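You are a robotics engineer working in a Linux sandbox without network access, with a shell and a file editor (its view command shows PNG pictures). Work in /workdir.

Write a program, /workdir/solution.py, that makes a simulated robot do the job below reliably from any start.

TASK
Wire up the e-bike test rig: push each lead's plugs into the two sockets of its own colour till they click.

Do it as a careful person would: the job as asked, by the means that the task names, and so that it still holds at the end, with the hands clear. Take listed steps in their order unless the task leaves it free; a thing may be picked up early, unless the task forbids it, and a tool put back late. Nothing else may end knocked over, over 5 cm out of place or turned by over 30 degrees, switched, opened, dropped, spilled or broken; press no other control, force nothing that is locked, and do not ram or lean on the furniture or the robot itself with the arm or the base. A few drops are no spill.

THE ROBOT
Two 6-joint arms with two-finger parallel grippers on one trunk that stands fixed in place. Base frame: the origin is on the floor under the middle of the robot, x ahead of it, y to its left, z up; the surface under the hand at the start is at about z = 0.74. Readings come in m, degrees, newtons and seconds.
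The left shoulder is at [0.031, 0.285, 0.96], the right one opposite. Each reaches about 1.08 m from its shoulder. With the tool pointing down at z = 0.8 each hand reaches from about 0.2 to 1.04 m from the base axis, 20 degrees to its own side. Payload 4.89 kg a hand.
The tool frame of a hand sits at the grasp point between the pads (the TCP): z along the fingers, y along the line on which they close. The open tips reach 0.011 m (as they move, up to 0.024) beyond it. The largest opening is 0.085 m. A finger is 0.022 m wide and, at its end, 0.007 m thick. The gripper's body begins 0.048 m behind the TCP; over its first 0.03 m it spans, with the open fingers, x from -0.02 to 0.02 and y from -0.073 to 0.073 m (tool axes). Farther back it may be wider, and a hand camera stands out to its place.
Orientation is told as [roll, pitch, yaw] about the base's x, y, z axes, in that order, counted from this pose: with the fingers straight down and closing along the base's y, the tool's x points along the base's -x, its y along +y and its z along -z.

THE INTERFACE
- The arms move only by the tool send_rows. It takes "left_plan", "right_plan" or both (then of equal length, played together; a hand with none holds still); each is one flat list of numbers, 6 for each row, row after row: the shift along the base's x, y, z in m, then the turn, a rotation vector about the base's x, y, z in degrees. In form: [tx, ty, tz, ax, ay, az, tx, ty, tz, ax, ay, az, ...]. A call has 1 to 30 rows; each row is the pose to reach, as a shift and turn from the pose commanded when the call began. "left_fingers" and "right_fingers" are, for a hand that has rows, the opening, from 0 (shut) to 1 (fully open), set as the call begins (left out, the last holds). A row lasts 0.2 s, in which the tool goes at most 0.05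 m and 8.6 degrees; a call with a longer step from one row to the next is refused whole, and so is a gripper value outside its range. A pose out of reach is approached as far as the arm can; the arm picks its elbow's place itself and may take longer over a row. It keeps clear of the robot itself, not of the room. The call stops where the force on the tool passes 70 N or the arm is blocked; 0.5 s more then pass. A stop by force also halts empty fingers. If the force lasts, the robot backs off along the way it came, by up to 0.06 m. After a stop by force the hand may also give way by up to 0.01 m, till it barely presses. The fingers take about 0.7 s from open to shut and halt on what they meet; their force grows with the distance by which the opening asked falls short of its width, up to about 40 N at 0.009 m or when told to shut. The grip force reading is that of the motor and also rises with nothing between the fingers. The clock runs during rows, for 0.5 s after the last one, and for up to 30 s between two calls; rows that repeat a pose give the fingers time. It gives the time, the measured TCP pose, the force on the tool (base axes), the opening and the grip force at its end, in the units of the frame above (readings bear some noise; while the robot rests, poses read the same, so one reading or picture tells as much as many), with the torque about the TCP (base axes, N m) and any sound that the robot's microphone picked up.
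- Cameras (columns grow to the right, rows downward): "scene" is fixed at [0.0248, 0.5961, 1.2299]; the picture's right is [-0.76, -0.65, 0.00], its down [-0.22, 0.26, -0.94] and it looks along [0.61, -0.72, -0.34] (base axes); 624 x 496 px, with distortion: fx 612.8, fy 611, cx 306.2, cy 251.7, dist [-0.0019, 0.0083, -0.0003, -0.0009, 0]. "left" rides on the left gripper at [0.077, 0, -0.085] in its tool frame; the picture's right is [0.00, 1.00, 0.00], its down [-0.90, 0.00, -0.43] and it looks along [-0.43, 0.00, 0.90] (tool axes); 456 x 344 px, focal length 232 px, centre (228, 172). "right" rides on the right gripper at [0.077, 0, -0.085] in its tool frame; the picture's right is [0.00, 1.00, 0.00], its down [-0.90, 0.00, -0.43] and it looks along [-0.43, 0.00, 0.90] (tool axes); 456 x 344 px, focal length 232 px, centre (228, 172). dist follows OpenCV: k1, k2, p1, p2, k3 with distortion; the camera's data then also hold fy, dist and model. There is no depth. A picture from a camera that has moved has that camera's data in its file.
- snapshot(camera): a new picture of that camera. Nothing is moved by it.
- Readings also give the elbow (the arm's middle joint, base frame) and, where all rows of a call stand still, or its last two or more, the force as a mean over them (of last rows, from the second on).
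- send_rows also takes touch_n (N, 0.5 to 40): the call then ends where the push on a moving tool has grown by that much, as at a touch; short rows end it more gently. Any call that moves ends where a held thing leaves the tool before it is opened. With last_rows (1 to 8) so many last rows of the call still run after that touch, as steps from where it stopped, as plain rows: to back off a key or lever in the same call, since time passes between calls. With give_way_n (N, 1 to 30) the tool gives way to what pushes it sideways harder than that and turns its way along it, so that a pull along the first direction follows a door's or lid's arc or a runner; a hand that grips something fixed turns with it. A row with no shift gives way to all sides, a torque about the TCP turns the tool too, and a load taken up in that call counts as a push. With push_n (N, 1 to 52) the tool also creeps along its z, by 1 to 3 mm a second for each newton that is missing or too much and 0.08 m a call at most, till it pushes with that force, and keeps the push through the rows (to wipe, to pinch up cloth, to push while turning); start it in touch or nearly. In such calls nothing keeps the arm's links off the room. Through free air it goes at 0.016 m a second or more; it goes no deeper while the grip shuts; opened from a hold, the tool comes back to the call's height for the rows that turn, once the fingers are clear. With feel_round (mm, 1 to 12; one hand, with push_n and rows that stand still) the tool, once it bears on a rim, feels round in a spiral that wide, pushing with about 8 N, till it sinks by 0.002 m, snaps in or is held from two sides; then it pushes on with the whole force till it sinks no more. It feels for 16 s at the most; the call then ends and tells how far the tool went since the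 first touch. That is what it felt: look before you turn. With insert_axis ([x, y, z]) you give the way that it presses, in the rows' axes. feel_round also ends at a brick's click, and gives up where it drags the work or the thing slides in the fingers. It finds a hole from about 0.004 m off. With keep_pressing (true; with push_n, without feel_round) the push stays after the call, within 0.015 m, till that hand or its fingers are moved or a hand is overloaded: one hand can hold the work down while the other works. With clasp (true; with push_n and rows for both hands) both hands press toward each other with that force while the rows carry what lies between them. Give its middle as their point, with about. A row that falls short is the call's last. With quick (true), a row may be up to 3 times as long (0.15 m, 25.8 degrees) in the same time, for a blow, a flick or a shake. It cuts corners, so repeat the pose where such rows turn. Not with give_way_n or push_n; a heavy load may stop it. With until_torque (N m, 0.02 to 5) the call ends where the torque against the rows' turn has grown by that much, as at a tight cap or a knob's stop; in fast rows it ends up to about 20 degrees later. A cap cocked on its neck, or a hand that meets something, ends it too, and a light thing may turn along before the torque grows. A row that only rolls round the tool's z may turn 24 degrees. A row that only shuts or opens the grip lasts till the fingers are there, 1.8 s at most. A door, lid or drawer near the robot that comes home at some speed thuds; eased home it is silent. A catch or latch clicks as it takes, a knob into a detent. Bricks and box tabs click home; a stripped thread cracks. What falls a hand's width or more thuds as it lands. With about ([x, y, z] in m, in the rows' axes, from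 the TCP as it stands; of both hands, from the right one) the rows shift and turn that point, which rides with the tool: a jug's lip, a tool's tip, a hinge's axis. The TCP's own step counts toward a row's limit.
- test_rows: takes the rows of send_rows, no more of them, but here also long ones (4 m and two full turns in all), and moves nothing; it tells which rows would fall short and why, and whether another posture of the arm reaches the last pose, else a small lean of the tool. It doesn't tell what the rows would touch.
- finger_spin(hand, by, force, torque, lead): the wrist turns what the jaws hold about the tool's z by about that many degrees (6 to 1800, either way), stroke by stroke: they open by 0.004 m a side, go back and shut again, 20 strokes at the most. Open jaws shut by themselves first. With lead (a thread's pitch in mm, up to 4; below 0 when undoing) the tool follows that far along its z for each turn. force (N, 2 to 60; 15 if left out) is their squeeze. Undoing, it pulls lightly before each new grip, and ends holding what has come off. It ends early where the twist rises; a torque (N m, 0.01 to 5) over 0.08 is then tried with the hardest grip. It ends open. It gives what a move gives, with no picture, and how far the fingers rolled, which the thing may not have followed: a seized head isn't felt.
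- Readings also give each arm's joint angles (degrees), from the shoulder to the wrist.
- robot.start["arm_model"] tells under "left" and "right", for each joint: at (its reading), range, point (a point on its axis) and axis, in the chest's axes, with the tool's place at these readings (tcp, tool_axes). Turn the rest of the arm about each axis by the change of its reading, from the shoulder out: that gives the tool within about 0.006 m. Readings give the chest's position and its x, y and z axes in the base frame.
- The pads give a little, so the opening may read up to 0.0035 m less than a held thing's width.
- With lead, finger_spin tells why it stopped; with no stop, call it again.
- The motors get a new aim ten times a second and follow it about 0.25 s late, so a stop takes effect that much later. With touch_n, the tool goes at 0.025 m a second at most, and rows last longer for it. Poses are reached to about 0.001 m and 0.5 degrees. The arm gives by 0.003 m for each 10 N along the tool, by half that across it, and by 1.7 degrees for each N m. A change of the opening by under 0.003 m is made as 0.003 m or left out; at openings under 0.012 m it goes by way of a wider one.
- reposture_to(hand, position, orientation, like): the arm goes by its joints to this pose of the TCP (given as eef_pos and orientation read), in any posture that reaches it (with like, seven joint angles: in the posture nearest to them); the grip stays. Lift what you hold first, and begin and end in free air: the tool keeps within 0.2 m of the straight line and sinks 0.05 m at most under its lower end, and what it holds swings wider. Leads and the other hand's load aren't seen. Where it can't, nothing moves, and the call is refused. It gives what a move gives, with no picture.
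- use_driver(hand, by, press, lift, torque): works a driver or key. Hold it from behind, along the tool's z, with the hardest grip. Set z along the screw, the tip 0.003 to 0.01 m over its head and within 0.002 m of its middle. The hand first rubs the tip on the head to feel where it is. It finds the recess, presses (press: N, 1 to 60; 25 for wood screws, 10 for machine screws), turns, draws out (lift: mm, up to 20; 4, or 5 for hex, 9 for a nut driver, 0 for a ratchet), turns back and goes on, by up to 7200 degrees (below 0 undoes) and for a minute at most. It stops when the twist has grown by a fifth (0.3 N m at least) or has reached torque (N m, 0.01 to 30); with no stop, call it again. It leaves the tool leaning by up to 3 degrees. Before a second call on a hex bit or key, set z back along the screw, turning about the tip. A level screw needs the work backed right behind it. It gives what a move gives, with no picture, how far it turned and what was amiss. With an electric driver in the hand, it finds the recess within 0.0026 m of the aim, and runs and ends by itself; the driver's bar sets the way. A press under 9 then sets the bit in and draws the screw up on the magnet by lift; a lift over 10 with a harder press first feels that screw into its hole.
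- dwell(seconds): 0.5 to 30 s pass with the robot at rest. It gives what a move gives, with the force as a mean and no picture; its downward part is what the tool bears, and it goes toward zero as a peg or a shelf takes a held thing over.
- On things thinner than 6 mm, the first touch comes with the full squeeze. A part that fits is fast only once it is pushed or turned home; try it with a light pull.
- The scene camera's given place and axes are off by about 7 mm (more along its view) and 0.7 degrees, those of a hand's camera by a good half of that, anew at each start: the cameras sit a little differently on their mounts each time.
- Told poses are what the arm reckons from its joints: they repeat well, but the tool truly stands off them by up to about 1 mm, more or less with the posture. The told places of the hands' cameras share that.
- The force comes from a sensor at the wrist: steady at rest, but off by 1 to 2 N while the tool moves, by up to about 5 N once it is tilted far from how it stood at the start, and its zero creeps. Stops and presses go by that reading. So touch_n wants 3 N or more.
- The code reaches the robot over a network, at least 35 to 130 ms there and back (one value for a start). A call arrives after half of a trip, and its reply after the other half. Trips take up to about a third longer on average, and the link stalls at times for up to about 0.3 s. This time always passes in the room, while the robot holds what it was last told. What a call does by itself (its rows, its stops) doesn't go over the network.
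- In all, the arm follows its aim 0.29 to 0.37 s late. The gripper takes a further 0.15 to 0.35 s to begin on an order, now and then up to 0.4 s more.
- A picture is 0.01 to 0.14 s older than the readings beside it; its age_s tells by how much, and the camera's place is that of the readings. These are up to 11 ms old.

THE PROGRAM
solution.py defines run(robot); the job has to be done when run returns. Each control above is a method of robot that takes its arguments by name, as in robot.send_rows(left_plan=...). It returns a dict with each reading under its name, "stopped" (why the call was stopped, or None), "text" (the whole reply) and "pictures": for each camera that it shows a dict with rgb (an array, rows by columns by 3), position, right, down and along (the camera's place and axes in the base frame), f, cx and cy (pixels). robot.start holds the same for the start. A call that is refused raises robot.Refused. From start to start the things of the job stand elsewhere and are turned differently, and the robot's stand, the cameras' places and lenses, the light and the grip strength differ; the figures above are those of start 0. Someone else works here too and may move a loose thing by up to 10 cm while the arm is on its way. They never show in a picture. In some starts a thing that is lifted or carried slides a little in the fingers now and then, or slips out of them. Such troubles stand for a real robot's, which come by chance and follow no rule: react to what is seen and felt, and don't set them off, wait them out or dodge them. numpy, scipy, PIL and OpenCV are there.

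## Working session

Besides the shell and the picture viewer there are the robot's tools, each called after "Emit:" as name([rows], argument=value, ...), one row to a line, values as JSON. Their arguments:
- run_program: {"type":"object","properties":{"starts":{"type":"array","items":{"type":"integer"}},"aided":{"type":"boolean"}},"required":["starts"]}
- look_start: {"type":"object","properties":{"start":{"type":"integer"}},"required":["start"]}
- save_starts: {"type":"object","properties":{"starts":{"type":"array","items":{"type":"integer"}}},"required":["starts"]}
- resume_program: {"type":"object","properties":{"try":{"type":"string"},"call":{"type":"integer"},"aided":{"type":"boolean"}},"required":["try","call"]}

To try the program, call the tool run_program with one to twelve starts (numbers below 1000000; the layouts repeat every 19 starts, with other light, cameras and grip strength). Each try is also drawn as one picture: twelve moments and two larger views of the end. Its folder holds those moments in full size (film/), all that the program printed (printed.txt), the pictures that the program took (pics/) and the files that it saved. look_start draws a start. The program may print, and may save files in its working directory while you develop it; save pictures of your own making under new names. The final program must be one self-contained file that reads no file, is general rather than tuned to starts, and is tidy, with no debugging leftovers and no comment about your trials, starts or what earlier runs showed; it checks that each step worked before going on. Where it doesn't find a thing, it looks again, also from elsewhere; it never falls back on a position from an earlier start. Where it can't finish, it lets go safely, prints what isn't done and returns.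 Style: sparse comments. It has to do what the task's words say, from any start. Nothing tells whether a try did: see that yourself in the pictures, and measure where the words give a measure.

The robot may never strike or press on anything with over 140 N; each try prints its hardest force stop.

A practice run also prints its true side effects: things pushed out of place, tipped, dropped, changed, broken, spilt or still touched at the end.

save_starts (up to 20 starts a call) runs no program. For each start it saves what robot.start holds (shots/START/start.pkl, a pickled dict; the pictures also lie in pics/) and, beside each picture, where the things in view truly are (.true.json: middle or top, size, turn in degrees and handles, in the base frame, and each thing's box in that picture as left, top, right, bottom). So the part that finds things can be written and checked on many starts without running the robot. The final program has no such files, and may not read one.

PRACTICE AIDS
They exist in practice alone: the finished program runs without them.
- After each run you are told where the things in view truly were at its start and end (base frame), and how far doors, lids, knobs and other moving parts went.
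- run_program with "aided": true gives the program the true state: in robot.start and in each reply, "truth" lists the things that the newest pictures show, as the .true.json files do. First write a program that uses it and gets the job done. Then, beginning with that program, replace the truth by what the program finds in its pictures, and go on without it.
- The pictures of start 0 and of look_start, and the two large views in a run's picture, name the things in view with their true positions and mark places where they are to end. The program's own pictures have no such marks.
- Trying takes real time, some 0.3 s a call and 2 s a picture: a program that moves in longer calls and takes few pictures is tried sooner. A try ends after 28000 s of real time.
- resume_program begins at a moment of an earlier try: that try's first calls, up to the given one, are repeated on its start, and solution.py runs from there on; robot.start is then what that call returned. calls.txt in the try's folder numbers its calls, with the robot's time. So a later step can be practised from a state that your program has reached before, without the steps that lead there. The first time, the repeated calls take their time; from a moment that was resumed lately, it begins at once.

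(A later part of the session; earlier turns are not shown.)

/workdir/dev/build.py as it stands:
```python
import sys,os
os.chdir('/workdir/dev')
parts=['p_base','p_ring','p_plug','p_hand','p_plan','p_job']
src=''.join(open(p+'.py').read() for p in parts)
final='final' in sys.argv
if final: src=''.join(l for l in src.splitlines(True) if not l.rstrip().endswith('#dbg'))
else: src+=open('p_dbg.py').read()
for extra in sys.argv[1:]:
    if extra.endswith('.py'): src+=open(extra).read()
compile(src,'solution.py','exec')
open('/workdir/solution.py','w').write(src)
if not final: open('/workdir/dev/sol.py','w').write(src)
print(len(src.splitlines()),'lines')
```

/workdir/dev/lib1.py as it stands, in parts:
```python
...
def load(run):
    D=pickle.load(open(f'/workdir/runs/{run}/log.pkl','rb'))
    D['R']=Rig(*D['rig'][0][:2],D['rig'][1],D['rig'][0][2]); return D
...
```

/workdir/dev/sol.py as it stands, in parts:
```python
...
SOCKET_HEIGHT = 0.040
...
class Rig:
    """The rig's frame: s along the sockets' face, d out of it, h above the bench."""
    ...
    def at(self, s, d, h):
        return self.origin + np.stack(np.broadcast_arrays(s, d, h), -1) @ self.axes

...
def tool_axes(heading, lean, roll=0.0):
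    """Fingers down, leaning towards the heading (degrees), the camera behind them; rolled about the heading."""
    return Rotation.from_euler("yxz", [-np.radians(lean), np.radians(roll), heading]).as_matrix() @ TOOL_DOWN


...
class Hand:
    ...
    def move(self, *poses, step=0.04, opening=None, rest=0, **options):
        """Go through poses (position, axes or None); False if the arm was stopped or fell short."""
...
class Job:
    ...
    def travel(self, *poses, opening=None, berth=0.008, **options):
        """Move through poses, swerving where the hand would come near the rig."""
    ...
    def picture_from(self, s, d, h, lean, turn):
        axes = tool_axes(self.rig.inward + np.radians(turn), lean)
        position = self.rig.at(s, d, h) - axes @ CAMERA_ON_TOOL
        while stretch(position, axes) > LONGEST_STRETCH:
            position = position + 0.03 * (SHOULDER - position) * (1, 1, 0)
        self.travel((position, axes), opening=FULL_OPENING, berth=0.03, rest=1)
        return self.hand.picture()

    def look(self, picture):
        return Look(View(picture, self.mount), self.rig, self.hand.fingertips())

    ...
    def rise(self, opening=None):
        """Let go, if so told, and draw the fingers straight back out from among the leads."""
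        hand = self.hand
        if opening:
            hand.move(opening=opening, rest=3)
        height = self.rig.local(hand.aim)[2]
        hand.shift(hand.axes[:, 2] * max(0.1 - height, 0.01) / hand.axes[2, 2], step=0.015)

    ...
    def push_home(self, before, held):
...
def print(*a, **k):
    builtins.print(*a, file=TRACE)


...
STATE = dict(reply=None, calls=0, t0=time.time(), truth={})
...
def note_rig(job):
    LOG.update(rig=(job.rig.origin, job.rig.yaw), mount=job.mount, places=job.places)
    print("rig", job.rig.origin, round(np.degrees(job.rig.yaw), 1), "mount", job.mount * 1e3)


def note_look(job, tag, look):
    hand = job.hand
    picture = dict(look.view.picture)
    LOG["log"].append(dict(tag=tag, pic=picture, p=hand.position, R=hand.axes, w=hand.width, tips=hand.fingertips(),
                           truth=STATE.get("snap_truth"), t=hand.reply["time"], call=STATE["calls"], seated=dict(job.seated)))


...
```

```bash
cd /workdir/dev; cat > mkresume.py <<'E'
from lib1 import *
D=load(sys.argv[1]); call=int(sys.argv[2]); e=[e for e in D['log'] if e['call']<=call+1][-1]
open('resume.py','w').write(f'''

def resumed(job):
    job.rig=Rig(*{D['rig'][0][:2].tolist()},{float(D['rig'][1])},{float(D['rig'][0][2])}); job.mount=np.array({D['mount'].tolist()})
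    job.places={ {k:float(v) for k,v in D['places'].items()} }; job.seated={e['seated']}
    note_rig(job); return True
Job.locate_rig=resumed
''')
E
python mkresume.py 010_start4 350; cat > e8.py <<'E'


def wire(job):
    hand,rig=job.hand,job.rig
    def shots(tag,ss):
        for s in ss:
            note_look(job,f'{tag} A {s}',job.look(job.picture_from(s,0.125,0.16,15,0)))
    allS=sorted(job.places)
    shots('pre',allS)
    axes=tool_axes(rig.inward,15); held=np.array([-0.0005,0,0.0205])
    def grab(s,out):
        before=lambda d: rig.at(job.places[s],d,SOCKET_HEIGHT)-axes@held
        job.travel((before(0.016+out)-0.07*axes[:,2],axes),opening=0.02,rest=3)
        ok=hand.move((before(0.016+out),None),step=0.005,touch_n=5); hand.move(opening=0,rest=4); print('grab',s,ok,hand.width,hand.force)
        return before
    for s,out in ((-0.016,0.005),(0.15,0.002),(-0.15,0)):
        before=grab(s,out); print(job.push_home(before,held)); job.rise(0.02); shots('reseat',[s])
    for s in (-0.22,0.048,-0.08):
        before=grab(s,0); f0=hand.force; tr=''
        for k in range(1,16):
            hand.move((before(0.016+k*0.001),None),rest=1); d=(hand.position-before(0))@rig.axes[1]; tr+=' | %.1f %.0fN %s'%(d*1e3,(hand.force-f0)@rig.axes[1],hand.heard)
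            if d>0.0178: break
        print('pull',s,tr); hand.move((hand.position,None)); job.rise(0.02); shots('pulled',[s])
    shots('post',allS)
Job.wire=wire
STATE['colour']='green'
E
python build.py resume.py e8.py
```

```text
1163 lines
```

Emit:
resume_program(try="010_start4", call=350, aided=true)

```text
start 4: the program ran to its end; ended at 751 s after 136 calls; force stops 2, the hardest at 110 N; side effects: none; picture: runs/012_start4/film.png
truly, at the start (base frame, m): red lead middle [0.827, 0.069, 0.743]; red plug middle [0.889, -0.006, 0.746], turned -153.0 degrees; red plug middle [0.852, -0.025, 0.746], turned -153.0 degrees; purple lead middle [0.704, 0.175, 0.743]; purple plug middle [0.741, 0.082, 0.746], turned -172.0 degrees; purple plug middle [0.683, 0.079, 0.747], turned -179.0 degrees; green lead middle [0.465, 0.1, 0.743]; green plug middle [0.521, 0.021, 0.746], turned -157.0 degrees; green plug middle [0.482, 0.004, 0.746], turned -157.0 degrees; blue lead middle [0.688, 0.071, 0.743]; blue plug middle [0.659, -0.022, 0.746], turned 150.0 degrees; blue plug middle [0.623, -0.001, 0.746], turned 150.0 degrees; white lead middle [0.387, 0.14, 0.743]; white plug middle [0.43, 0.053, 0.746], turned -166.0 degrees; white plug middle [0.39, 0.043, 0.746], turned -166.0 degrees; yellow lead middle [0.295, 0.139, 0.743]
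truly, at the end (base frame, m): red lead middle [0.766, 0.037, 0.771]; red plug middle [0.87, -0.039, 0.78], turned -180.0 degrees; red plug middle [0.66, -0.039, 0.78], turned 179.0 degrees; purple lead middle [0.713, 0.046, 0.766]; purple plug middle [0.8, -0.039, 0.78], turned -179.0 degrees; purple plug middle [0.628, -0.036, 0.78], turned -180.0 degrees; green lead middle [0.628, 0.039, 0.767]; green plug middle [0.73, -0.039, 0.779], turned -180.0 degrees; green plug middle [0.564, -0.039, 0.779], turned -180.0 degrees; blue lead middle [0.519, 0.046, 0.77]; blue plug middle [0.596, -0.039, 0.78], turned -180.0 degrees; blue plug middle [0.43, -0.039, 0.78], turned 180.0 degrees; white lead middle [0.446, 0.046, 0.767]; white plug middle [0.532, -0.039, 0.78], turned -180.0 degrees; yellow lead middle [0.394, 0.039, 0.772]; yellow plug middle [0.499, -0.036, 0.78], turned -178.0 degrees
pull -0.08  | 15.8 -2N  | 15.9 -6N  | 16.5 -8N  | 17.1 -8N  | 18.1 -9N 
All twelve plugs are in.
```

```bash
cd /workdir; ls runs | tail -2; cat runs/012*/trace.txt | cut -c1-400
```

```text
011_start2
012_start4
rig [ 0.58  -0.054  0.741] 0.0 mount [ 0.311 -0.397 -2.536  0.362 -0.366 -0.4  ]
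grab -0.016 True 0.0128 [ 0.  -0.1 -0.2]
   push | 17.9 11N  | 16.1 16N  | 15.8 24N  | 15.7 31N  | 14.6 36N  | 11.4 36N  | 10.2 40N 
   miss held [-0.5  0.  20.5] true [ 3.4 -0.1 21.1] tilt 90
False
grab 0.15 True 0.0128 [2.5 0.1 0.1]
   push | 17.7 7N  | 16.4 13N  | 15.5 18N  | 15.3 26N  | 15.0 34N  | 14.3 39N  | 9.9 35N 
   miss held [-0.5  0.  20.5] true [ 3.8 -0.2 21. ] tilt 90
False
grab -0.15 True 0.0124 [1.2 1.1 0.1]
   push | 15.6 4N  | 15.5 11N  | 15.3 21N  | 15.0 32N  | 14.6 36N  | 12.0 39N  | 9.7 41N 
   miss held [-0.5  0.  20.5] true [  4.  133.9  20.3] tilt 92
False
grab -0.22 True 0.0124 [ 2.5  0.7 -0.1]
pull -0.22  | 15.6 -3N  | 15.7 -7N  | 16.2 -8N  | 17.4 -9N  | 18.5 -8N 
grab 0.048 True 0.0136 [1.1 1.1 0.3]
pull 0.048  | 15.5 -3N  | 15.6 -7N  | 15.7 -8N  | 16.7 -9N  | 17.5 -9N  | 18.8 -9N 
grab -0.08 True 0.0124 [2.4 0.3 0. ]
pull -0.08  | 15.8 -2N  | 15.9 -6N  | 16.5 -8N  | 17.1 -8N  | 18.1 -9N 
All twelve plugs are in.
```

```bash
cd /workdir; ls; ls dev; wc -l dev/p_*.py; cat dev/build.py; cat dev/p_base.py dev/p_ring.py
```

```text
dev
pics
runs
shots
solution.py
start0
view
b2.py
bench.pkl
bench.py
build.py
cal.pkl
e1.py
e2.py
e3.py
e4.py
e5.py
e6.py
e7.py
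e8.py
lib0.py
lib1.py
loc.py
logmont.py
mkbench.py
mkresume.py
mont.py
p_base.py
p_dbg.py
p_hand.py
p_job.py
p_plan.py
p_plug.py
p_ring.py
rect.py
resume.py
scene.py
slides.py
sol.py
t_cal.py
t_col.py
t_g.py
t_plan.py
t_plug.py
t_prof.py
t_rig.py
t_scene.py
t_seat.py
tri.py
  119 dev/p_base.py
  106 dev/p_dbg.py
  108 dev/p_hand.py
  240 dev/p_job.py
  250 dev/p_plan.py
  240 dev/p_plug.py
   67 dev/p_ring.py
 1130 total
import sys,os
os.chdir('/workdir/dev')
parts=['p_base','p_ring','p_plug','p_hand','p_plan','p_job']
src=''.join(open(p+'.py').read() for p in parts)
final='final' in sys.argv
if final: src=''.join(l for l in src.splitlines(True) if not l.rstrip().endswith('#dbg'))
else: src+=open('p_dbg.py').read()
for extra in sys.argv[1:]:
    if extra.endswith('.py'): src+=open(extra).read()
compile(src,'solution.py','exec')
open('/workdir/solution.py','w').write(src)
if not final: open('/workdir/dev/sol.py','w').write(src)
print(len(src.splitlines()),'lines')
import itertools

import cv2
import numpy as np
from scipy.optimize import least_squares
from scipy.spatial import cKDTree
from scipy.spatial.distance import cdist
from scipy.spatial.transform import Rotation

UP = np.array([0.0, 0.0, 1.0])
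COLOURS = ["red", "purple", "blue", "green", "white", "yellow"]
HUES = {"red": (358, 14), "purple": (268, 22), "blue": (216, 18), "green": (135, 35), "yellow": (51, 9)}

# Places along the rig's face, from the controller's middle: (on the controller, on the part's own box).
SOCKETS = {"red": (0.080, 0.290), "purple": (0.048, 0.220), "blue": (0.016, -0.150),
           "green": (-0.016, 0.150), "white": (-0.048, -0.220), "yellow": (-0.080, -0.290)}
BENCH_Z = 0.74
SOCKET_HEIGHT = 0.040
RING_OUTER, RING_INNER = 0.0135, 0.0072


def unit(angle):
    return np.array([np.cos(angle), np.sin(angle), 0.0])


def wrap(angle):
    return (angle + np.pi) % (2 * np.pi) - np.pi


class View:
    """A picture with its camera; mount is a correction (shift, turn) in the camera's own axes."""

    def __init__(self, picture, mount=np.zeros(6)):
        self.picture = picture
        self.rgb = np.asarray(picture["rgb"])
        told = np.column_stack([picture["right"], picture["down"], picture["along"]])
        self.position = np.asarray(picture["position"]) + told @ mount[:3]
        self.axes = told @ Rotation.from_rotvec(mount[3:]).as_matrix()
        self.focal = np.array([picture["f"], picture.get("fy", picture["f"])])
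        self.centre = np.array([picture["cx"], picture["cy"]]) - 0.5
        self.dist = picture.get("dist")

    def project(self, points):
        local = (points - self.position) @ self.axes
        xy = local[..., :2] / np.maximum(local[..., 2:], 1e-3)
        if self.dist is not None:
            k1, k2, p1, p2, k3 = self.dist
            x, y = xy[..., 0], xy[..., 1]
            r2 = np.minimum(x * x + y * y, 2.0)
            gain = 1 + r2 * (k1 + r2 * (k2 + r2 * k3))
            xy = np.stack([x * gain + 2 * p1 * x * y + p2 * (r2 + 2 * x * x),
                           y * gain + 2 * p2 * x * y + p1 * (r2 + 2 * y * y)], -1)
        return xy * self.focal + self.centre

    def sample(self, image, points):
        return sample(image, self.project(points))


def sample(image, pixels):
    """The image's values at pixels (column, row), 0 outside it."""
    grid = np.clip(pixels, -9, 9999).astype(np.float32).reshape(-1, 2)
    rows = np.resize(grid, (len(grid) // 256 + 1, 256, 2))
    values = cv2.remap(image, rows, None, cv2.INTER_LINEAR).reshape((-1,) + image.shape[2:])
    return values[:len(grid)].reshape(pixels.shape[:-1] + image.shape[2:])


class Rig:
    """The rig's frame: s along the sockets' face, d out of it, h above the bench."""

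    def __init__(self, x, y, yaw, bench=BENCH_Z):
        self.yaw, self.bench = yaw, bench
        self.origin = np.array([x, y, bench])
        self.axes = np.array([unit(yaw), unit(yaw + np.pi / 2), UP])
        self.inward = yaw - np.pi / 2

    def at(self, s, d, h):
        return self.origin + np.stack(np.broadcast_arrays(s, d, h), -1) @ self.axes

    def local(self, points):
        return (points - self.origin) @ self.axes.T


def hue_maps(rgb):
    hue, saturation, value = cv2.split(cv2.cvtColor(rgb.astype(np.float32) / 255, cv2.COLOR_RGB2HSV))
    maps = {}
    for colour, (middle, spread) in HUES.items():
        off = (hue - middle + 180) % 360 - 180
        floor = 0.5 if colour == "yellow" else 0.2
        maps[colour] = (np.exp(-0.5 * (off / spread) ** 2) * np.clip((saturation - floor) / 0.2, 0, 1)
                        * np.clip((value - 0.08) / 0.1, 0, 1)).astype(np.float32)
    return maps


def search_rig(view):
    """The rig's pose that lays its row of coloured rings best over the picture, and how well it fits."""
    maps = hue_maps(view.rgb)
    step = 0.004
    xs, ys = np.arange(0.0, 1.3, step), np.arange(-0.7, 0.7, step)
    grid = np.stack(np.broadcast_arrays(xs[None], ys[:, None], BENCH_Z + SOCKET_HEIGHT), -1)
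    best = (0.0, None)
    for sector in np.radians(np.arange(-45, 106, 30)):
        on = [0.0103 * (np.cos(a) * unit(sector) + np.sin(a) * UP) for a in np.arange(8) * np.pi / 4]
        off = [0.019 * UP, -0.019 * UP, 0 * UP]
        pixels = [view.project(grid + offset) for offset in on + off]
        rings = {}
        for colour, image in maps.items():
            values = np.array([sample(image, p) for p in pixels])
            ring = np.clip(values[:8].mean(0) - values[8:].mean(0), 0, 1)
            rings[colour] = cv2.GaussianBlur(cv2.dilate(ring, np.ones((3, 3))), (0, 0), 0.8)
        for yaw in sector + np.radians(np.arange(-15, 15, 0.75)):
            total = 0
            for colour, ring in rings.items():
                for s in SOCKETS[colour]:
                    shift = np.column_stack([np.eye(2), -s * unit(yaw)[:2] / step])
                    total = total + cv2.warpAffine(ring, shift, ring.shape[::-1])
            row, column = np.unravel_index(total.argmax(), total.shape)
            if total[row, column] / 10 > best[0]:
                best = (total[row, column] / 10, Rig(xs[column], ys[row], yaw))
    return best


def peak(scores):
    """Column and row of a map's highest point, to a fraction of a cell."""
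    row, column = np.unravel_index(scores[1:-1, 1:-1].argmax(), np.subtract(scores.shape, 2))
    patch = scores[row:row + 3, column:column + 3]
    fine = [np.clip((a - c) / min(2 * (a - 2 * b + c), -1e-9), -1, 1) for a, b, c in (patch[1], patch[:, 1])]
    return column + 1 + fine[0], row + 1 + fine[1]


def find_ring(view, rig, s, reach):
    """The pixel of the middle of the ring near s, or None where no whole ring shows."""
    cell, half = 0.0004, 42
    span = half + int(reach / cell)
    ticks = np.arange(-span, span + 1) * cell
    pixels = view.project(rig.at(s + ticks[None], 0, SOCKET_HEIGHT + ticks[:, None]))
    height, width = view.rgb.shape[:2]
    if not np.all((pixels[span, span] > 12) & (pixels[span, span] < (width - 12, height - 12))):
        return None
    patch = sample(view.rgb.astype(np.float32), pixels)
    radius = np.hypot(*np.mgrid[-half:half + 1, -half:half + 1]) * cell
    edges = sum(sign * (radius - r) / 0.001 * np.exp(-0.5 * ((radius - r) / 0.001) ** 2) / radius.clip(0.001)
                for sign, r in ((1, RING_INNER), (-1, RING_OUTER)))
    edges = (edges - edges.mean()).astype(np.float32)
    scores = np.sqrt(sum(cv2.matchTemplate(patch[..., k], edges, cv2.TM_CCORR) ** 2 for k in range(3)))
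    offset = (np.array(peak(scores)) - (span - half)) * cell
    middle = rig.at(s + offset[0], 0, SOCKET_HEIGHT + offset[1])
    angles = np.arange(16) * np.pi / 8
    spokes = np.outer(np.cos(angles), rig.axes[0]) + np.outer(np.sin(angles), UP)
    on, off = (view.sample(view.rgb, middle + r * spokes).astype(float) for r in (0.011, 0.0158))
    contrast = np.median(on - off, axis=0)
    share = (on - off) @ contrast / max(contrast @ contrast, 1.0)
    if np.linalg.norm(contrast) < 12 or share.min() < 0.4 or share.max() > 2.0:
        return None
    return view.project(middle)


def calibrate(pictures, rig):
    """Rig pose, socket places and the hand camera's mounting error that best explain the rings seen."""
    nominal = np.array([s for colour in COLOURS for s in SOCKETS[colour]])
    state = np.r_[rig.origin, rig.yaw, np.zeros(6 + len(nominal))]
    spread = np.r_[0.003, 0.003, 0.006, [0.006] * 3, [0.001] * len(nominal)]

    def unpack(x):
        return Rig(x[0], x[1], x[3], x[2]), x[4:10], nominal + x[10:]

    def misfit(x):
        rig, mount, places = unpack(x)
        rings = rig.at(places, 0, SOCKET_HEIGHT)
        expected = np.array([View(picture, mount).project(rings) for picture in pictures])
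        return np.r_[(expected - seen)[found].ravel(), 0.5 * x[4:] / spread]

    for reach in (0.013, 0.006, 0.003):
        rig, mount, places = unpack(state)
        seen = np.full((len(pictures), len(places), 2), np.nan)
        for i, picture in enumerate(pictures):
            view = View(picture, mount)
            for j, s in enumerate(places):
                pixel = find_ring(view, rig, s, reach)
                if pixel is not None:
                    seen[i, j] = pixel
        found = np.isfinite(seen[..., 0])
        if found.sum() < 12:
            return None
        fit = least_squares(misfit, state, loss="soft_l1", f_scale=0.7, x_scale=0.003)
        state = fit.x
    return unpack(state)
```

```bash
cd /workdir; cat dev/p_plug.py dev/p_hand.py
```

```text
# A plug's outline: radius at places along its axis, counted from its middle towards the pin.
OUTLINE_T = np.array([-0.0245, -0.013, -0.0105, 0.016])
OUTLINE_R = np.array([0.0032, 0.0049, 0.0063, 0.0061])
PLUG_RADIUS, PLUG_FRONT, PIN_TIP, CABLE_RADIUS = 0.0063, 0.016, 0.0245, 0.0023

# Log ratios red/green and blue/green of each lead, relative to those of the bench.
TINTS = {"red": (0.88, 0.17), "purple": (0.2, 0.95), "blue": (-0.55, 0.8),
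         "green": (-0.9, -0.24), "white": (-0.12, 0.26), "yellow": (0.0, -0.75)}

CELL = 0.0015
MAP_S, MAP_D = np.meshgrid(np.arange(-0.42, 0.45, CELL), np.arange(0.006, 0.28, CELL))


def tint_maps(rgb, bench):
    """For each lead colour, how much of each pixel it covers."""
    ratio = np.log((rgb.astype(np.float32) + 12) / (np.asarray(bench, np.float32) + 12))
    light = ratio[..., 1]
    a, b = ratio[..., 0] - light, ratio[..., 2] - light
    maps = {}
    for colour, (ta, tb) in TINTS.items():
        size = ta * ta + tb * tb
        along, across = (a * ta + b * tb) / size, np.abs(a * tb - b * ta) / size
        aligned = np.clip((0.6 * along + 0.03 / size ** 0.5 - across) / (0.25 * np.abs(along) + 1e-3), 0, 1)
        maps[colour] = np.clip(1.25 * along - 0.1, 0, 1) * aligned
    strength = np.hypot(a, b)
    maps["white"] *= np.clip((light + 0.3) / 0.25, 0, 1) * np.clip((0.6 - strength) / 0.15, 0, 1)
    maps["blue"] *= np.clip(np.maximum((strength - 0.35) / 0.15, -light / 0.15 * (strength > 0.3)), 0, 1)
    # The yellow lead tinges its own shadow on the wood; it ends where its glow has halved.
    glow = np.exp(light) * (1 - np.exp(b)) * (maps["yellow"] > 0.02)
    brightest = np.maximum(cv2.dilate(cv2.blur(glow, (3, 3)), np.ones((9, 9))), 0.2)
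    maps["yellow"] = np.minimum(maps["yellow"], np.clip((glow / brightest - 0.12) / 0.66, 0, 1))
    halo = cv2.dilate(np.maximum(maps["blue"], maps["purple"]), np.ones((3, 3)))
    maps["white"] *= np.clip(1.5 - 2 * halo, 0, 1)
    return maps


class Look:
    """A hand camera's picture, of use beyond and between the fingertips, with the leads' colours picked out."""

    def __init__(self, view, rig, fingertips):
        self.view = view
        self.tips = view.project(fingertips)
        pixels = view.project(rig.at(*np.meshgrid(np.arange(-0.32, 0.4, 0.004), np.arange(0.02, 0.22, 0.004)), 0))
        bench = sample(view.rgb, pixels)[self.shows(pixels)]
        self.tints = tint_maps(view.rgb, np.median(bench if len(bench) > 50 else view.rgb[0], axis=0))
        self.pixel_size = (view.position[2] - rig.bench) / view.focal[0]
        # Sheen and floor are as pale as the white lead, but wider.
        width = 2 * int(0.013 / self.pixel_size) + 1
        narrow = cv2.morphologyEx(self.tints["white"], cv2.MORPH_TOPHAT, np.ones((width, width)))
        self.masks = {colour: (narrow if colour == "white" else tint) > 0.4 for colour, tint in self.tints.items()}

    def shows(self, pixels):
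        u, v = pixels[..., 0], pixels[..., 1]
        height, width = self.view.rgb.shape[:2]
        (left, right), row = np.sort(self.tips[:, 0]), self.tips[:, 1].min()
        gap = (np.abs(u - (left + right) / 2) < 0.42 * (right - left)) & (v < 0.8 * height)
        return (u > 1) & (u < width - 2) & (v > 1) & ((v < row - 2) | gap)

    def others(self, colour):
        masks = [mask for other, mask in self.masks.items() if other != colour]
        return cv2.dilate(np.any(masks, axis=0).astype(np.float32), np.ones((3, 3)))


class Plug:
    def __init__(self, colour, pose, score):
        self.colour, self.pose, self.score = colour, np.array(pose, float), score
        self.centre, self.heading, self.pitch = self.pose[:3], self.pose[3], self.pose[4]


def plug_axes(poses):
    heading, pitch = poses[..., 3], poses[..., 4]
    return np.stack([np.cos(heading) * np.cos(pitch), np.sin(heading) * np.cos(pitch), np.sin(pitch)], -1)


def outline(poses, eye, grow):
    """Points on the silhouettes of plugs (x, y, z, heading, pitch) as seen from eye, grown outward."""
    centre, axis = poses[:, None, :3], plug_axes(poses)[:, None]
    sight = centre - eye
    side = np.cross(axis, sight)
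    side /= np.linalg.norm(side, axis=-1, keepdims=True)
    rim = np.cross(axis, side)
    rim *= -np.sign((rim * sight).sum(-1, keepdims=True) * (axis * sight).sum(-1, keepdims=True))
    t = np.arange(-0.023, 0.015, 0.002)[:, None]
    radius = np.interp(t, OUTLINE_T, OUTLINE_R) + grow
    arc = np.radians(np.linspace(35, 145, 10))[:, None]
    front = (PLUG_FRONT + grow) * axis + (OUTLINE_R[-1] + 0.5 * grow) * (np.cos(arc) * side + np.sin(arc) * rim)
    return centre + np.concatenate([t * axis + radius * side, t * axis - radius * side, front], axis=1)


def outline_steps(look, colour, poses, margin):
    inner, outer = (look.view.project(outline(poses, look.view.position, g)) for g in (-margin, margin))
    shown = look.shows(outer)
    return (sample(look.tints[colour], inner) - sample(look.tints[colour], outer)) * shown, inner, shown


def likeness(looks, colour, pose):
    """How well a plug at this pose shows in the looks, leaving out what other leads hide."""
    found = expected = 0.0
    for look in looks:
        steps, inner, shown = outline_steps(look, colour, pose[None], 0.002)
        found += steps.mean()
        expected += np.maximum(shown * (1 - sample(look.others(colour), inner)), steps).mean()
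    return float(found / max(expected, 0.5 * min(len(looks), 2)))


def climb(score, start, steps, rounds):
    """Pattern search for the highest score, on ever finer grids."""
    best = np.array(start, float)
    moves = np.array(list(itertools.product(*[(-1, 0, 1) if step else (0,) for step in steps]))) * steps
    for level in range(rounds):
        for _ in range(6):
            trials = best + moves * 0.5 ** level
            choice = trials[score(trials, level).argmax()]
            if np.allclose(choice, best, atol=1e-7, rtol=0):
                break
            best = choice
    return best


def fit_plug(looks, plug, bench):
    """The plug's pose that best fits its outline in the looks."""
    looks = [look for look in looks if look.shows(look.view.project(plug.centre))]
    if not looks:
        return Plug(plug.colour, plug.pose, 0.0)

    def score(poses, level):
        margin = 0.0025 if level < 2 else 0.0013
        fit = sum(outline_steps(look, plug.colour, poses, margin)[0].mean(-1) for look in looks) / len(looks)
        return fit - 4.0 * np.abs(poses[:, 2] - bench - PLUG_RADIUS) - 0.2 * np.abs(poses[:, 4])

    stereo = len(looks) > 1
    pose = climb(score, plug.pose, np.array([0.002, 0.002, 0.002 * stereo, 0.08, 0.08 * stereo]), 4)
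    return Plug(plug.colour, pose, likeness(looks, plug.colour, pose))


def plug_template(angle):
    y, x = np.mgrid[-22:23, -22:23] * CELL
    t, side = x * np.cos(angle) + y * np.sin(angle), np.abs(y * np.cos(angle) - x * np.sin(angle))
    radius = np.interp(t, OUTLINE_T, OUTLINE_R)
    inside = (t > -0.030) & (t < PLUG_FRONT - 0.001) & (side < radius - 0.001)
    flanks = (t > -0.026) & (t < PLUG_FRONT + 0.003) & (side > radius + 0.002) & (side < radius + 0.006)
    ahead = (t > PIN_TIP - 0.002) & (t < 0.031) & (side < 0.007)
    return (inside / inside.sum() - 0.7 * flanks / flanks.sum() - 0.4 * ahead / ahead.sum()).astype(np.float32)


ANGLES = np.radians(np.arange(0, 360, 10))
TEMPLATES = [plug_template(angle) for angle in ANGLES]


def find_plugs(looks, rig, colour, wanted):
    """Up to so many loose plugs of one colour, on the bench or propped up over it."""
    found = []
    for height in (PLUG_RADIUS, 0.014, 0.022):
        total = count = 0
        for look in looks:
            pixels = look.view.project(rig.at(MAP_S, MAP_D, height))
            tint = sample(look.tints[colour], pixels)
            weight = look.shows(pixels) * np.maximum(1 - 0.9 * sample(look.others(colour), pixels), tint)
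            total, count = total + tint * weight, count + weight
        image = (total / np.maximum(count, 0.5)).astype(np.float32)
        scores = np.array([cv2.filter2D(image, -1, template, borderType=cv2.BORDER_CONSTANT) for template in TEMPLATES])
        best = scores.max(0)
        for _ in range(wanted + 2):
            cell = np.unravel_index(best.argmax(), best.shape)
            if best[cell] < 0.35:
                break
            best[np.hypot(MAP_S - MAP_S[cell], MAP_D - MAP_D[cell]) < 0.012] = 0
            centre = rig.at(MAP_S[cell], MAP_D[cell], height)
            heading = rig.yaw + ANGLES[scores[(slice(None),) + cell].argmax()]
            found += [fit_plug(looks, Plug(colour, np.r_[centre + shift * unit(turn), turn, 0], 0), rig.bench)
                      for turn, shift in ((heading, 0), (heading + np.pi, -0.006))]
        plugs = []
        for plug in sorted(found, key=lambda plug: -plug.score):
            loose = rig.local(plug.centre)[2] < 0.032
            if plug.score > 0.5 and loose and not any(same_plug(other, plug) for other in plugs):
                plugs.append(plug)
        if len(plugs) >= wanted and plugs[wanted - 1].score > 0.7:
            break
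    return plugs[:wanted]


def same_plug(a, b):
    offset = b.centre - a.centre
    return abs(offset @ unit(a.heading)) < 0.035 and abs(offset @ unit(a.heading + np.pi / 2)) < 0.009


def plug_skin(pose):
    """Points all over a plug's surface."""
    t, angle = (a.reshape(-1, 1) for a in np.meshgrid(np.linspace(OUTLINE_T[0], PLUG_FRONT, 16), np.arange(12) * np.pi / 6))
    axis, side = plug_axes(pose), unit(pose[3] + np.pi / 2)
    spokes = np.cos(angle) * side + np.sin(angle) * np.cross(axis, side)
    return pose[:3] + t * axis + np.interp(t, OUTLINE_T, OUTLINE_R) * spokes


def cable_maps(look, plugs):
    """For each colour: the pixels along its cable's middle, and a map of how likely that middle is elsewhere."""
    covered = np.zeros(look.view.rgb.shape[:2], np.uint8)
    for plug in plugs:
        hull = cv2.convexHull(look.view.project(plug_skin(plug.pose)).round().astype(np.int32))
        cv2.polylines(cv2.fillConvexPoly(covered, hull, 1 + COLOURS.index(plug.colour)), [hull], True, 1 + COLOURS.index(plug.colour), 2)
    maps = {}
    for number, colour in enumerate(COLOURS, 1):
        mask = look.masks[colour] & (covered != number)
        soft = cv2.GaussianBlur(look.tints[colour] * (covered != number), (0, 0), CABLE_RADIUS / look.pixel_size)
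        depth = cv2.distanceTransform(mask.astype(np.uint8), cv2.DIST_L2, 5) + 2 * soft
        middle = np.argwhere(mask & (depth > cv2.dilate(depth, np.ones((3, 3))) - 0.25))[:, ::-1]
        hidden = np.maximum(look.others(colour), covered > 0)
        maps[colour] = middle[look.shows(middle)], np.maximum(np.minimum(soft / 0.65, 1.15), 0.55 * hidden)
    return maps


def find_cables(looks, rig, plugs):
    """For each colour, points along its cable: each from the first look that shows it, as high as the others say."""
    maps = [cable_maps(look, plugs) for look in looks]
    heights = np.arange(CABLE_RADIUS, 0.075, 0.0015)
    cables = {colour: np.empty((0, 3)) for colour in COLOURS}
    for (i, look), colour in itertools.product(enumerate(looks), COLOURS):
        pixels, view = maps[i][colour][0][:1500], look.view
        if len(pixels) < 4:
            continue
        rays = np.column_stack([(pixels - view.centre) / view.focal, np.ones(len(pixels))]) @ view.axes.T
        points = view.position + (rays / rays[:, 2:])[:, None] * (rig.bench + heights - view.position[2])[:, None]
        votes = []
        for other, seen in zip(looks, maps):
            if other is not look:
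                at = other.view.project(points)
                votes.append(np.where(other.shows(at), sample(seen[colour][1], at), 0.5))
        weights = np.exp(-0.5 * (cdist(pixels, pixels) * look.pixel_size / 0.005) ** 2)
        scores = weights @ np.mean(votes, axis=0) / weights.sum(1, keepdims=True)
        level = (scores - 1.5 * heights).argmax(1)
        points, scores = points[np.arange(len(level)), level], scores[np.arange(len(level)), level]
        s, d, h = rig.local(points).T
        keep = (scores > 0.45) & (d > np.where(h < 0.012, 0.006, 0.02)) & (d < 0.3) & (np.abs(s) < 0.45)
        keep &= (cdist(points, points[keep]) < 0.007).sum(1) * look.pixel_size > 0.005
        for earlier in looks[:i]:
            keep &= ~earlier.shows(earlier.view.project(points))
        cables[colour] = np.concatenate([cables[colour], points[keep]])
    return cables


TOOL_DOWN = np.diag([-1.0, 1.0, -1.0])
CAMERA_ON_TOOL = np.array([0.077, 0.0, -0.085])
FULL_OPENING = 0.085
TIP, HALF_FINGER = 0.0238, 0.011
SHOULDER = np.array([0.06, 0.42, 0.96])
LONGEST_STRETCH = 0.811


def tool_axes(heading, lean, roll=0.0):
    """Fingers down, leaning towards the heading (degrees), the camera behind them; rolled about the heading."""
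    return Rotation.from_euler("yxz", [-np.radians(lean), np.radians(roll), heading]).as_matrix() @ TOOL_DOWN


def stretch(position, axes):
    """How far the left arm's wrist must be from its shoulder for this pose of the tool."""
    wrist = position - 0.242 * axes[:, 2] - SHOULDER
    bearing = np.arctan2(wrist[1], wrist[0]) + np.arcsin(min(0.134 / np.hypot(*wrist[:2]), 1))
    link = np.cross(axes[:, 2], unit(bearing + np.pi / 2))
    wrist = wrist - 0.1 * link / np.linalg.norm(link)
    return np.hypot(wrist @ unit(bearing), wrist[2])


def hand_corners(opening):
    """The outermost points of fingers, links, body and camera, in the tool's axes."""
    half = opening / 2
    corners = [(x * sign, y, z) for sign in (1, -1) for x, y, z in (
        (0.011, half + 0.007, TIP), (0.011, half + 0.013, 0.016), (0.015, half + 0.027, -0.02),
        (0.015, max(0.064, half + 0.035), -0.06), (0.027, 0.027, -0.1), (0.027, 0.027, -0.2),
        (0.038, 0, -0.1), (0.038, 0, -0.2), (0, 0.038, -0.1), (0, 0.038, -0.2))]
    corners += [(-0.054, 0.015, -0.085), (-0.054, 0.015, -0.125), (0.085, 0.015, -0.083), (0.099, 0.015, -0.106)]
    return np.array([(x, y * sign, z) for x, y, z in corners for sign in (1, -1)])


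def rig_clearance(rig, position, axes, opening):
    """How far the hand keeps in front of the rig's plinth, face and handlebar."""
    s, d, h = rig.local(position + hand_corners(opening) @ axes.T).T
    front = np.select([h < 0.015, h < 0.085], [0.007, 0.001], -0.014)
    return np.max([d - front, np.abs(s) - 0.37, h - 0.24], axis=0).min()


def between(start, goal, step):
    (position, axes), (goal_position, goal_axes) = start, goal
    turn = Rotation.from_matrix(goal_axes @ axes.T).as_rotvec()
    count = int(max(np.linalg.norm(goal_position - position) / step, np.linalg.norm(turn) / 0.13)) + 1
    return [(position + (goal_position - position) * share, Rotation.from_rotvec(turn * share).as_matrix() @ axes)
            for share in np.arange(1, count + 1) / count]


class Hand:
    """One arm: what it last read, and the pose that it was last told to take (aim)."""

    def __init__(self, robot, side):
        self.robot, self.side = robot, side
        self.read(robot.start)
        self.aim, self.aim_axes = self.position, self.axes

    def read(self, reply):
        self.reply = reply  #dbg
        angles = reply[self.side + "_orientation"]
        self.axes = Rotation.from_euler("xyz", angles, degrees=True).as_matrix() @ TOOL_DOWN
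        self.position = np.array(reply[self.side + "_eef_pos"])
        self.force = np.array(reply[self.side + "_ft_force"])
        self.width = reply[self.side + "_grip_width"]
        self.heard = str(reply.get("heard") or "")
        self.halted = bool(reply.get("stopped")) or "out of reach" in reply.get("text", "")
        note_reply(reply)  #dbg

    def move(self, *poses, step=0.04, opening=None, rest=0, **options):
        """Go through poses (position, axes or None); False if the arm was stopped or fell short."""
        path = [(self.aim, self.aim_axes)]
        for position, axes in poses:
            path += between(path[-1], (position, path[-1][1] if axes is None else axes), step)
        path = path[1:] + path[-1:] * rest
        if opening is not None:
            options[self.side + "_fingers"] = float(opening / FULL_OPENING)
        while path:
            part, path = path[:30], path[30:]
            plan = [np.r_[p - self.aim, Rotation.from_matrix(r @ self.aim_axes.T).as_rotvec(degrees=True)]
                    for p, r in part]
            self.read(self.robot.send_rows(**{self.side + "_plan": np.ravel(plan).tolist()}, **options))
            if self.halted:
                self.aim, self.aim_axes = self.position, self.axes
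                return False
            self.aim, self.aim_axes = part[-1]
        return True

    def shift(self, by, **options):
        return self.move((self.aim + by, None), **options)

    def settle(self, position, axes, tolerance):
        """In free air, trim the aim till the measured pose is the one wanted."""
        for _ in range(3):
            turn = Rotation.from_matrix(axes @ self.axes.T).magnitude()
            if np.linalg.norm(position - self.position) < tolerance and turn < 0.012:
                break
            self.aim, self.aim_axes = self.position, self.axes
            self.move((position, axes), rest=1)

    def fingertips(self):
        """The inner corners of the fingertips on the camera's side."""
        reach = TIP - 0.0125 * (self.width / FULL_OPENING) ** 2
        return self.position + np.array([(HALF_FINGER, y * self.width, reach) for y in (-0.5, 0.5)]) @ self.axes.T

    def picture(self, camera=None):
        camera = camera or self.side
        return self.robot.snapshot(camera=camera)["pictures"][camera]
```

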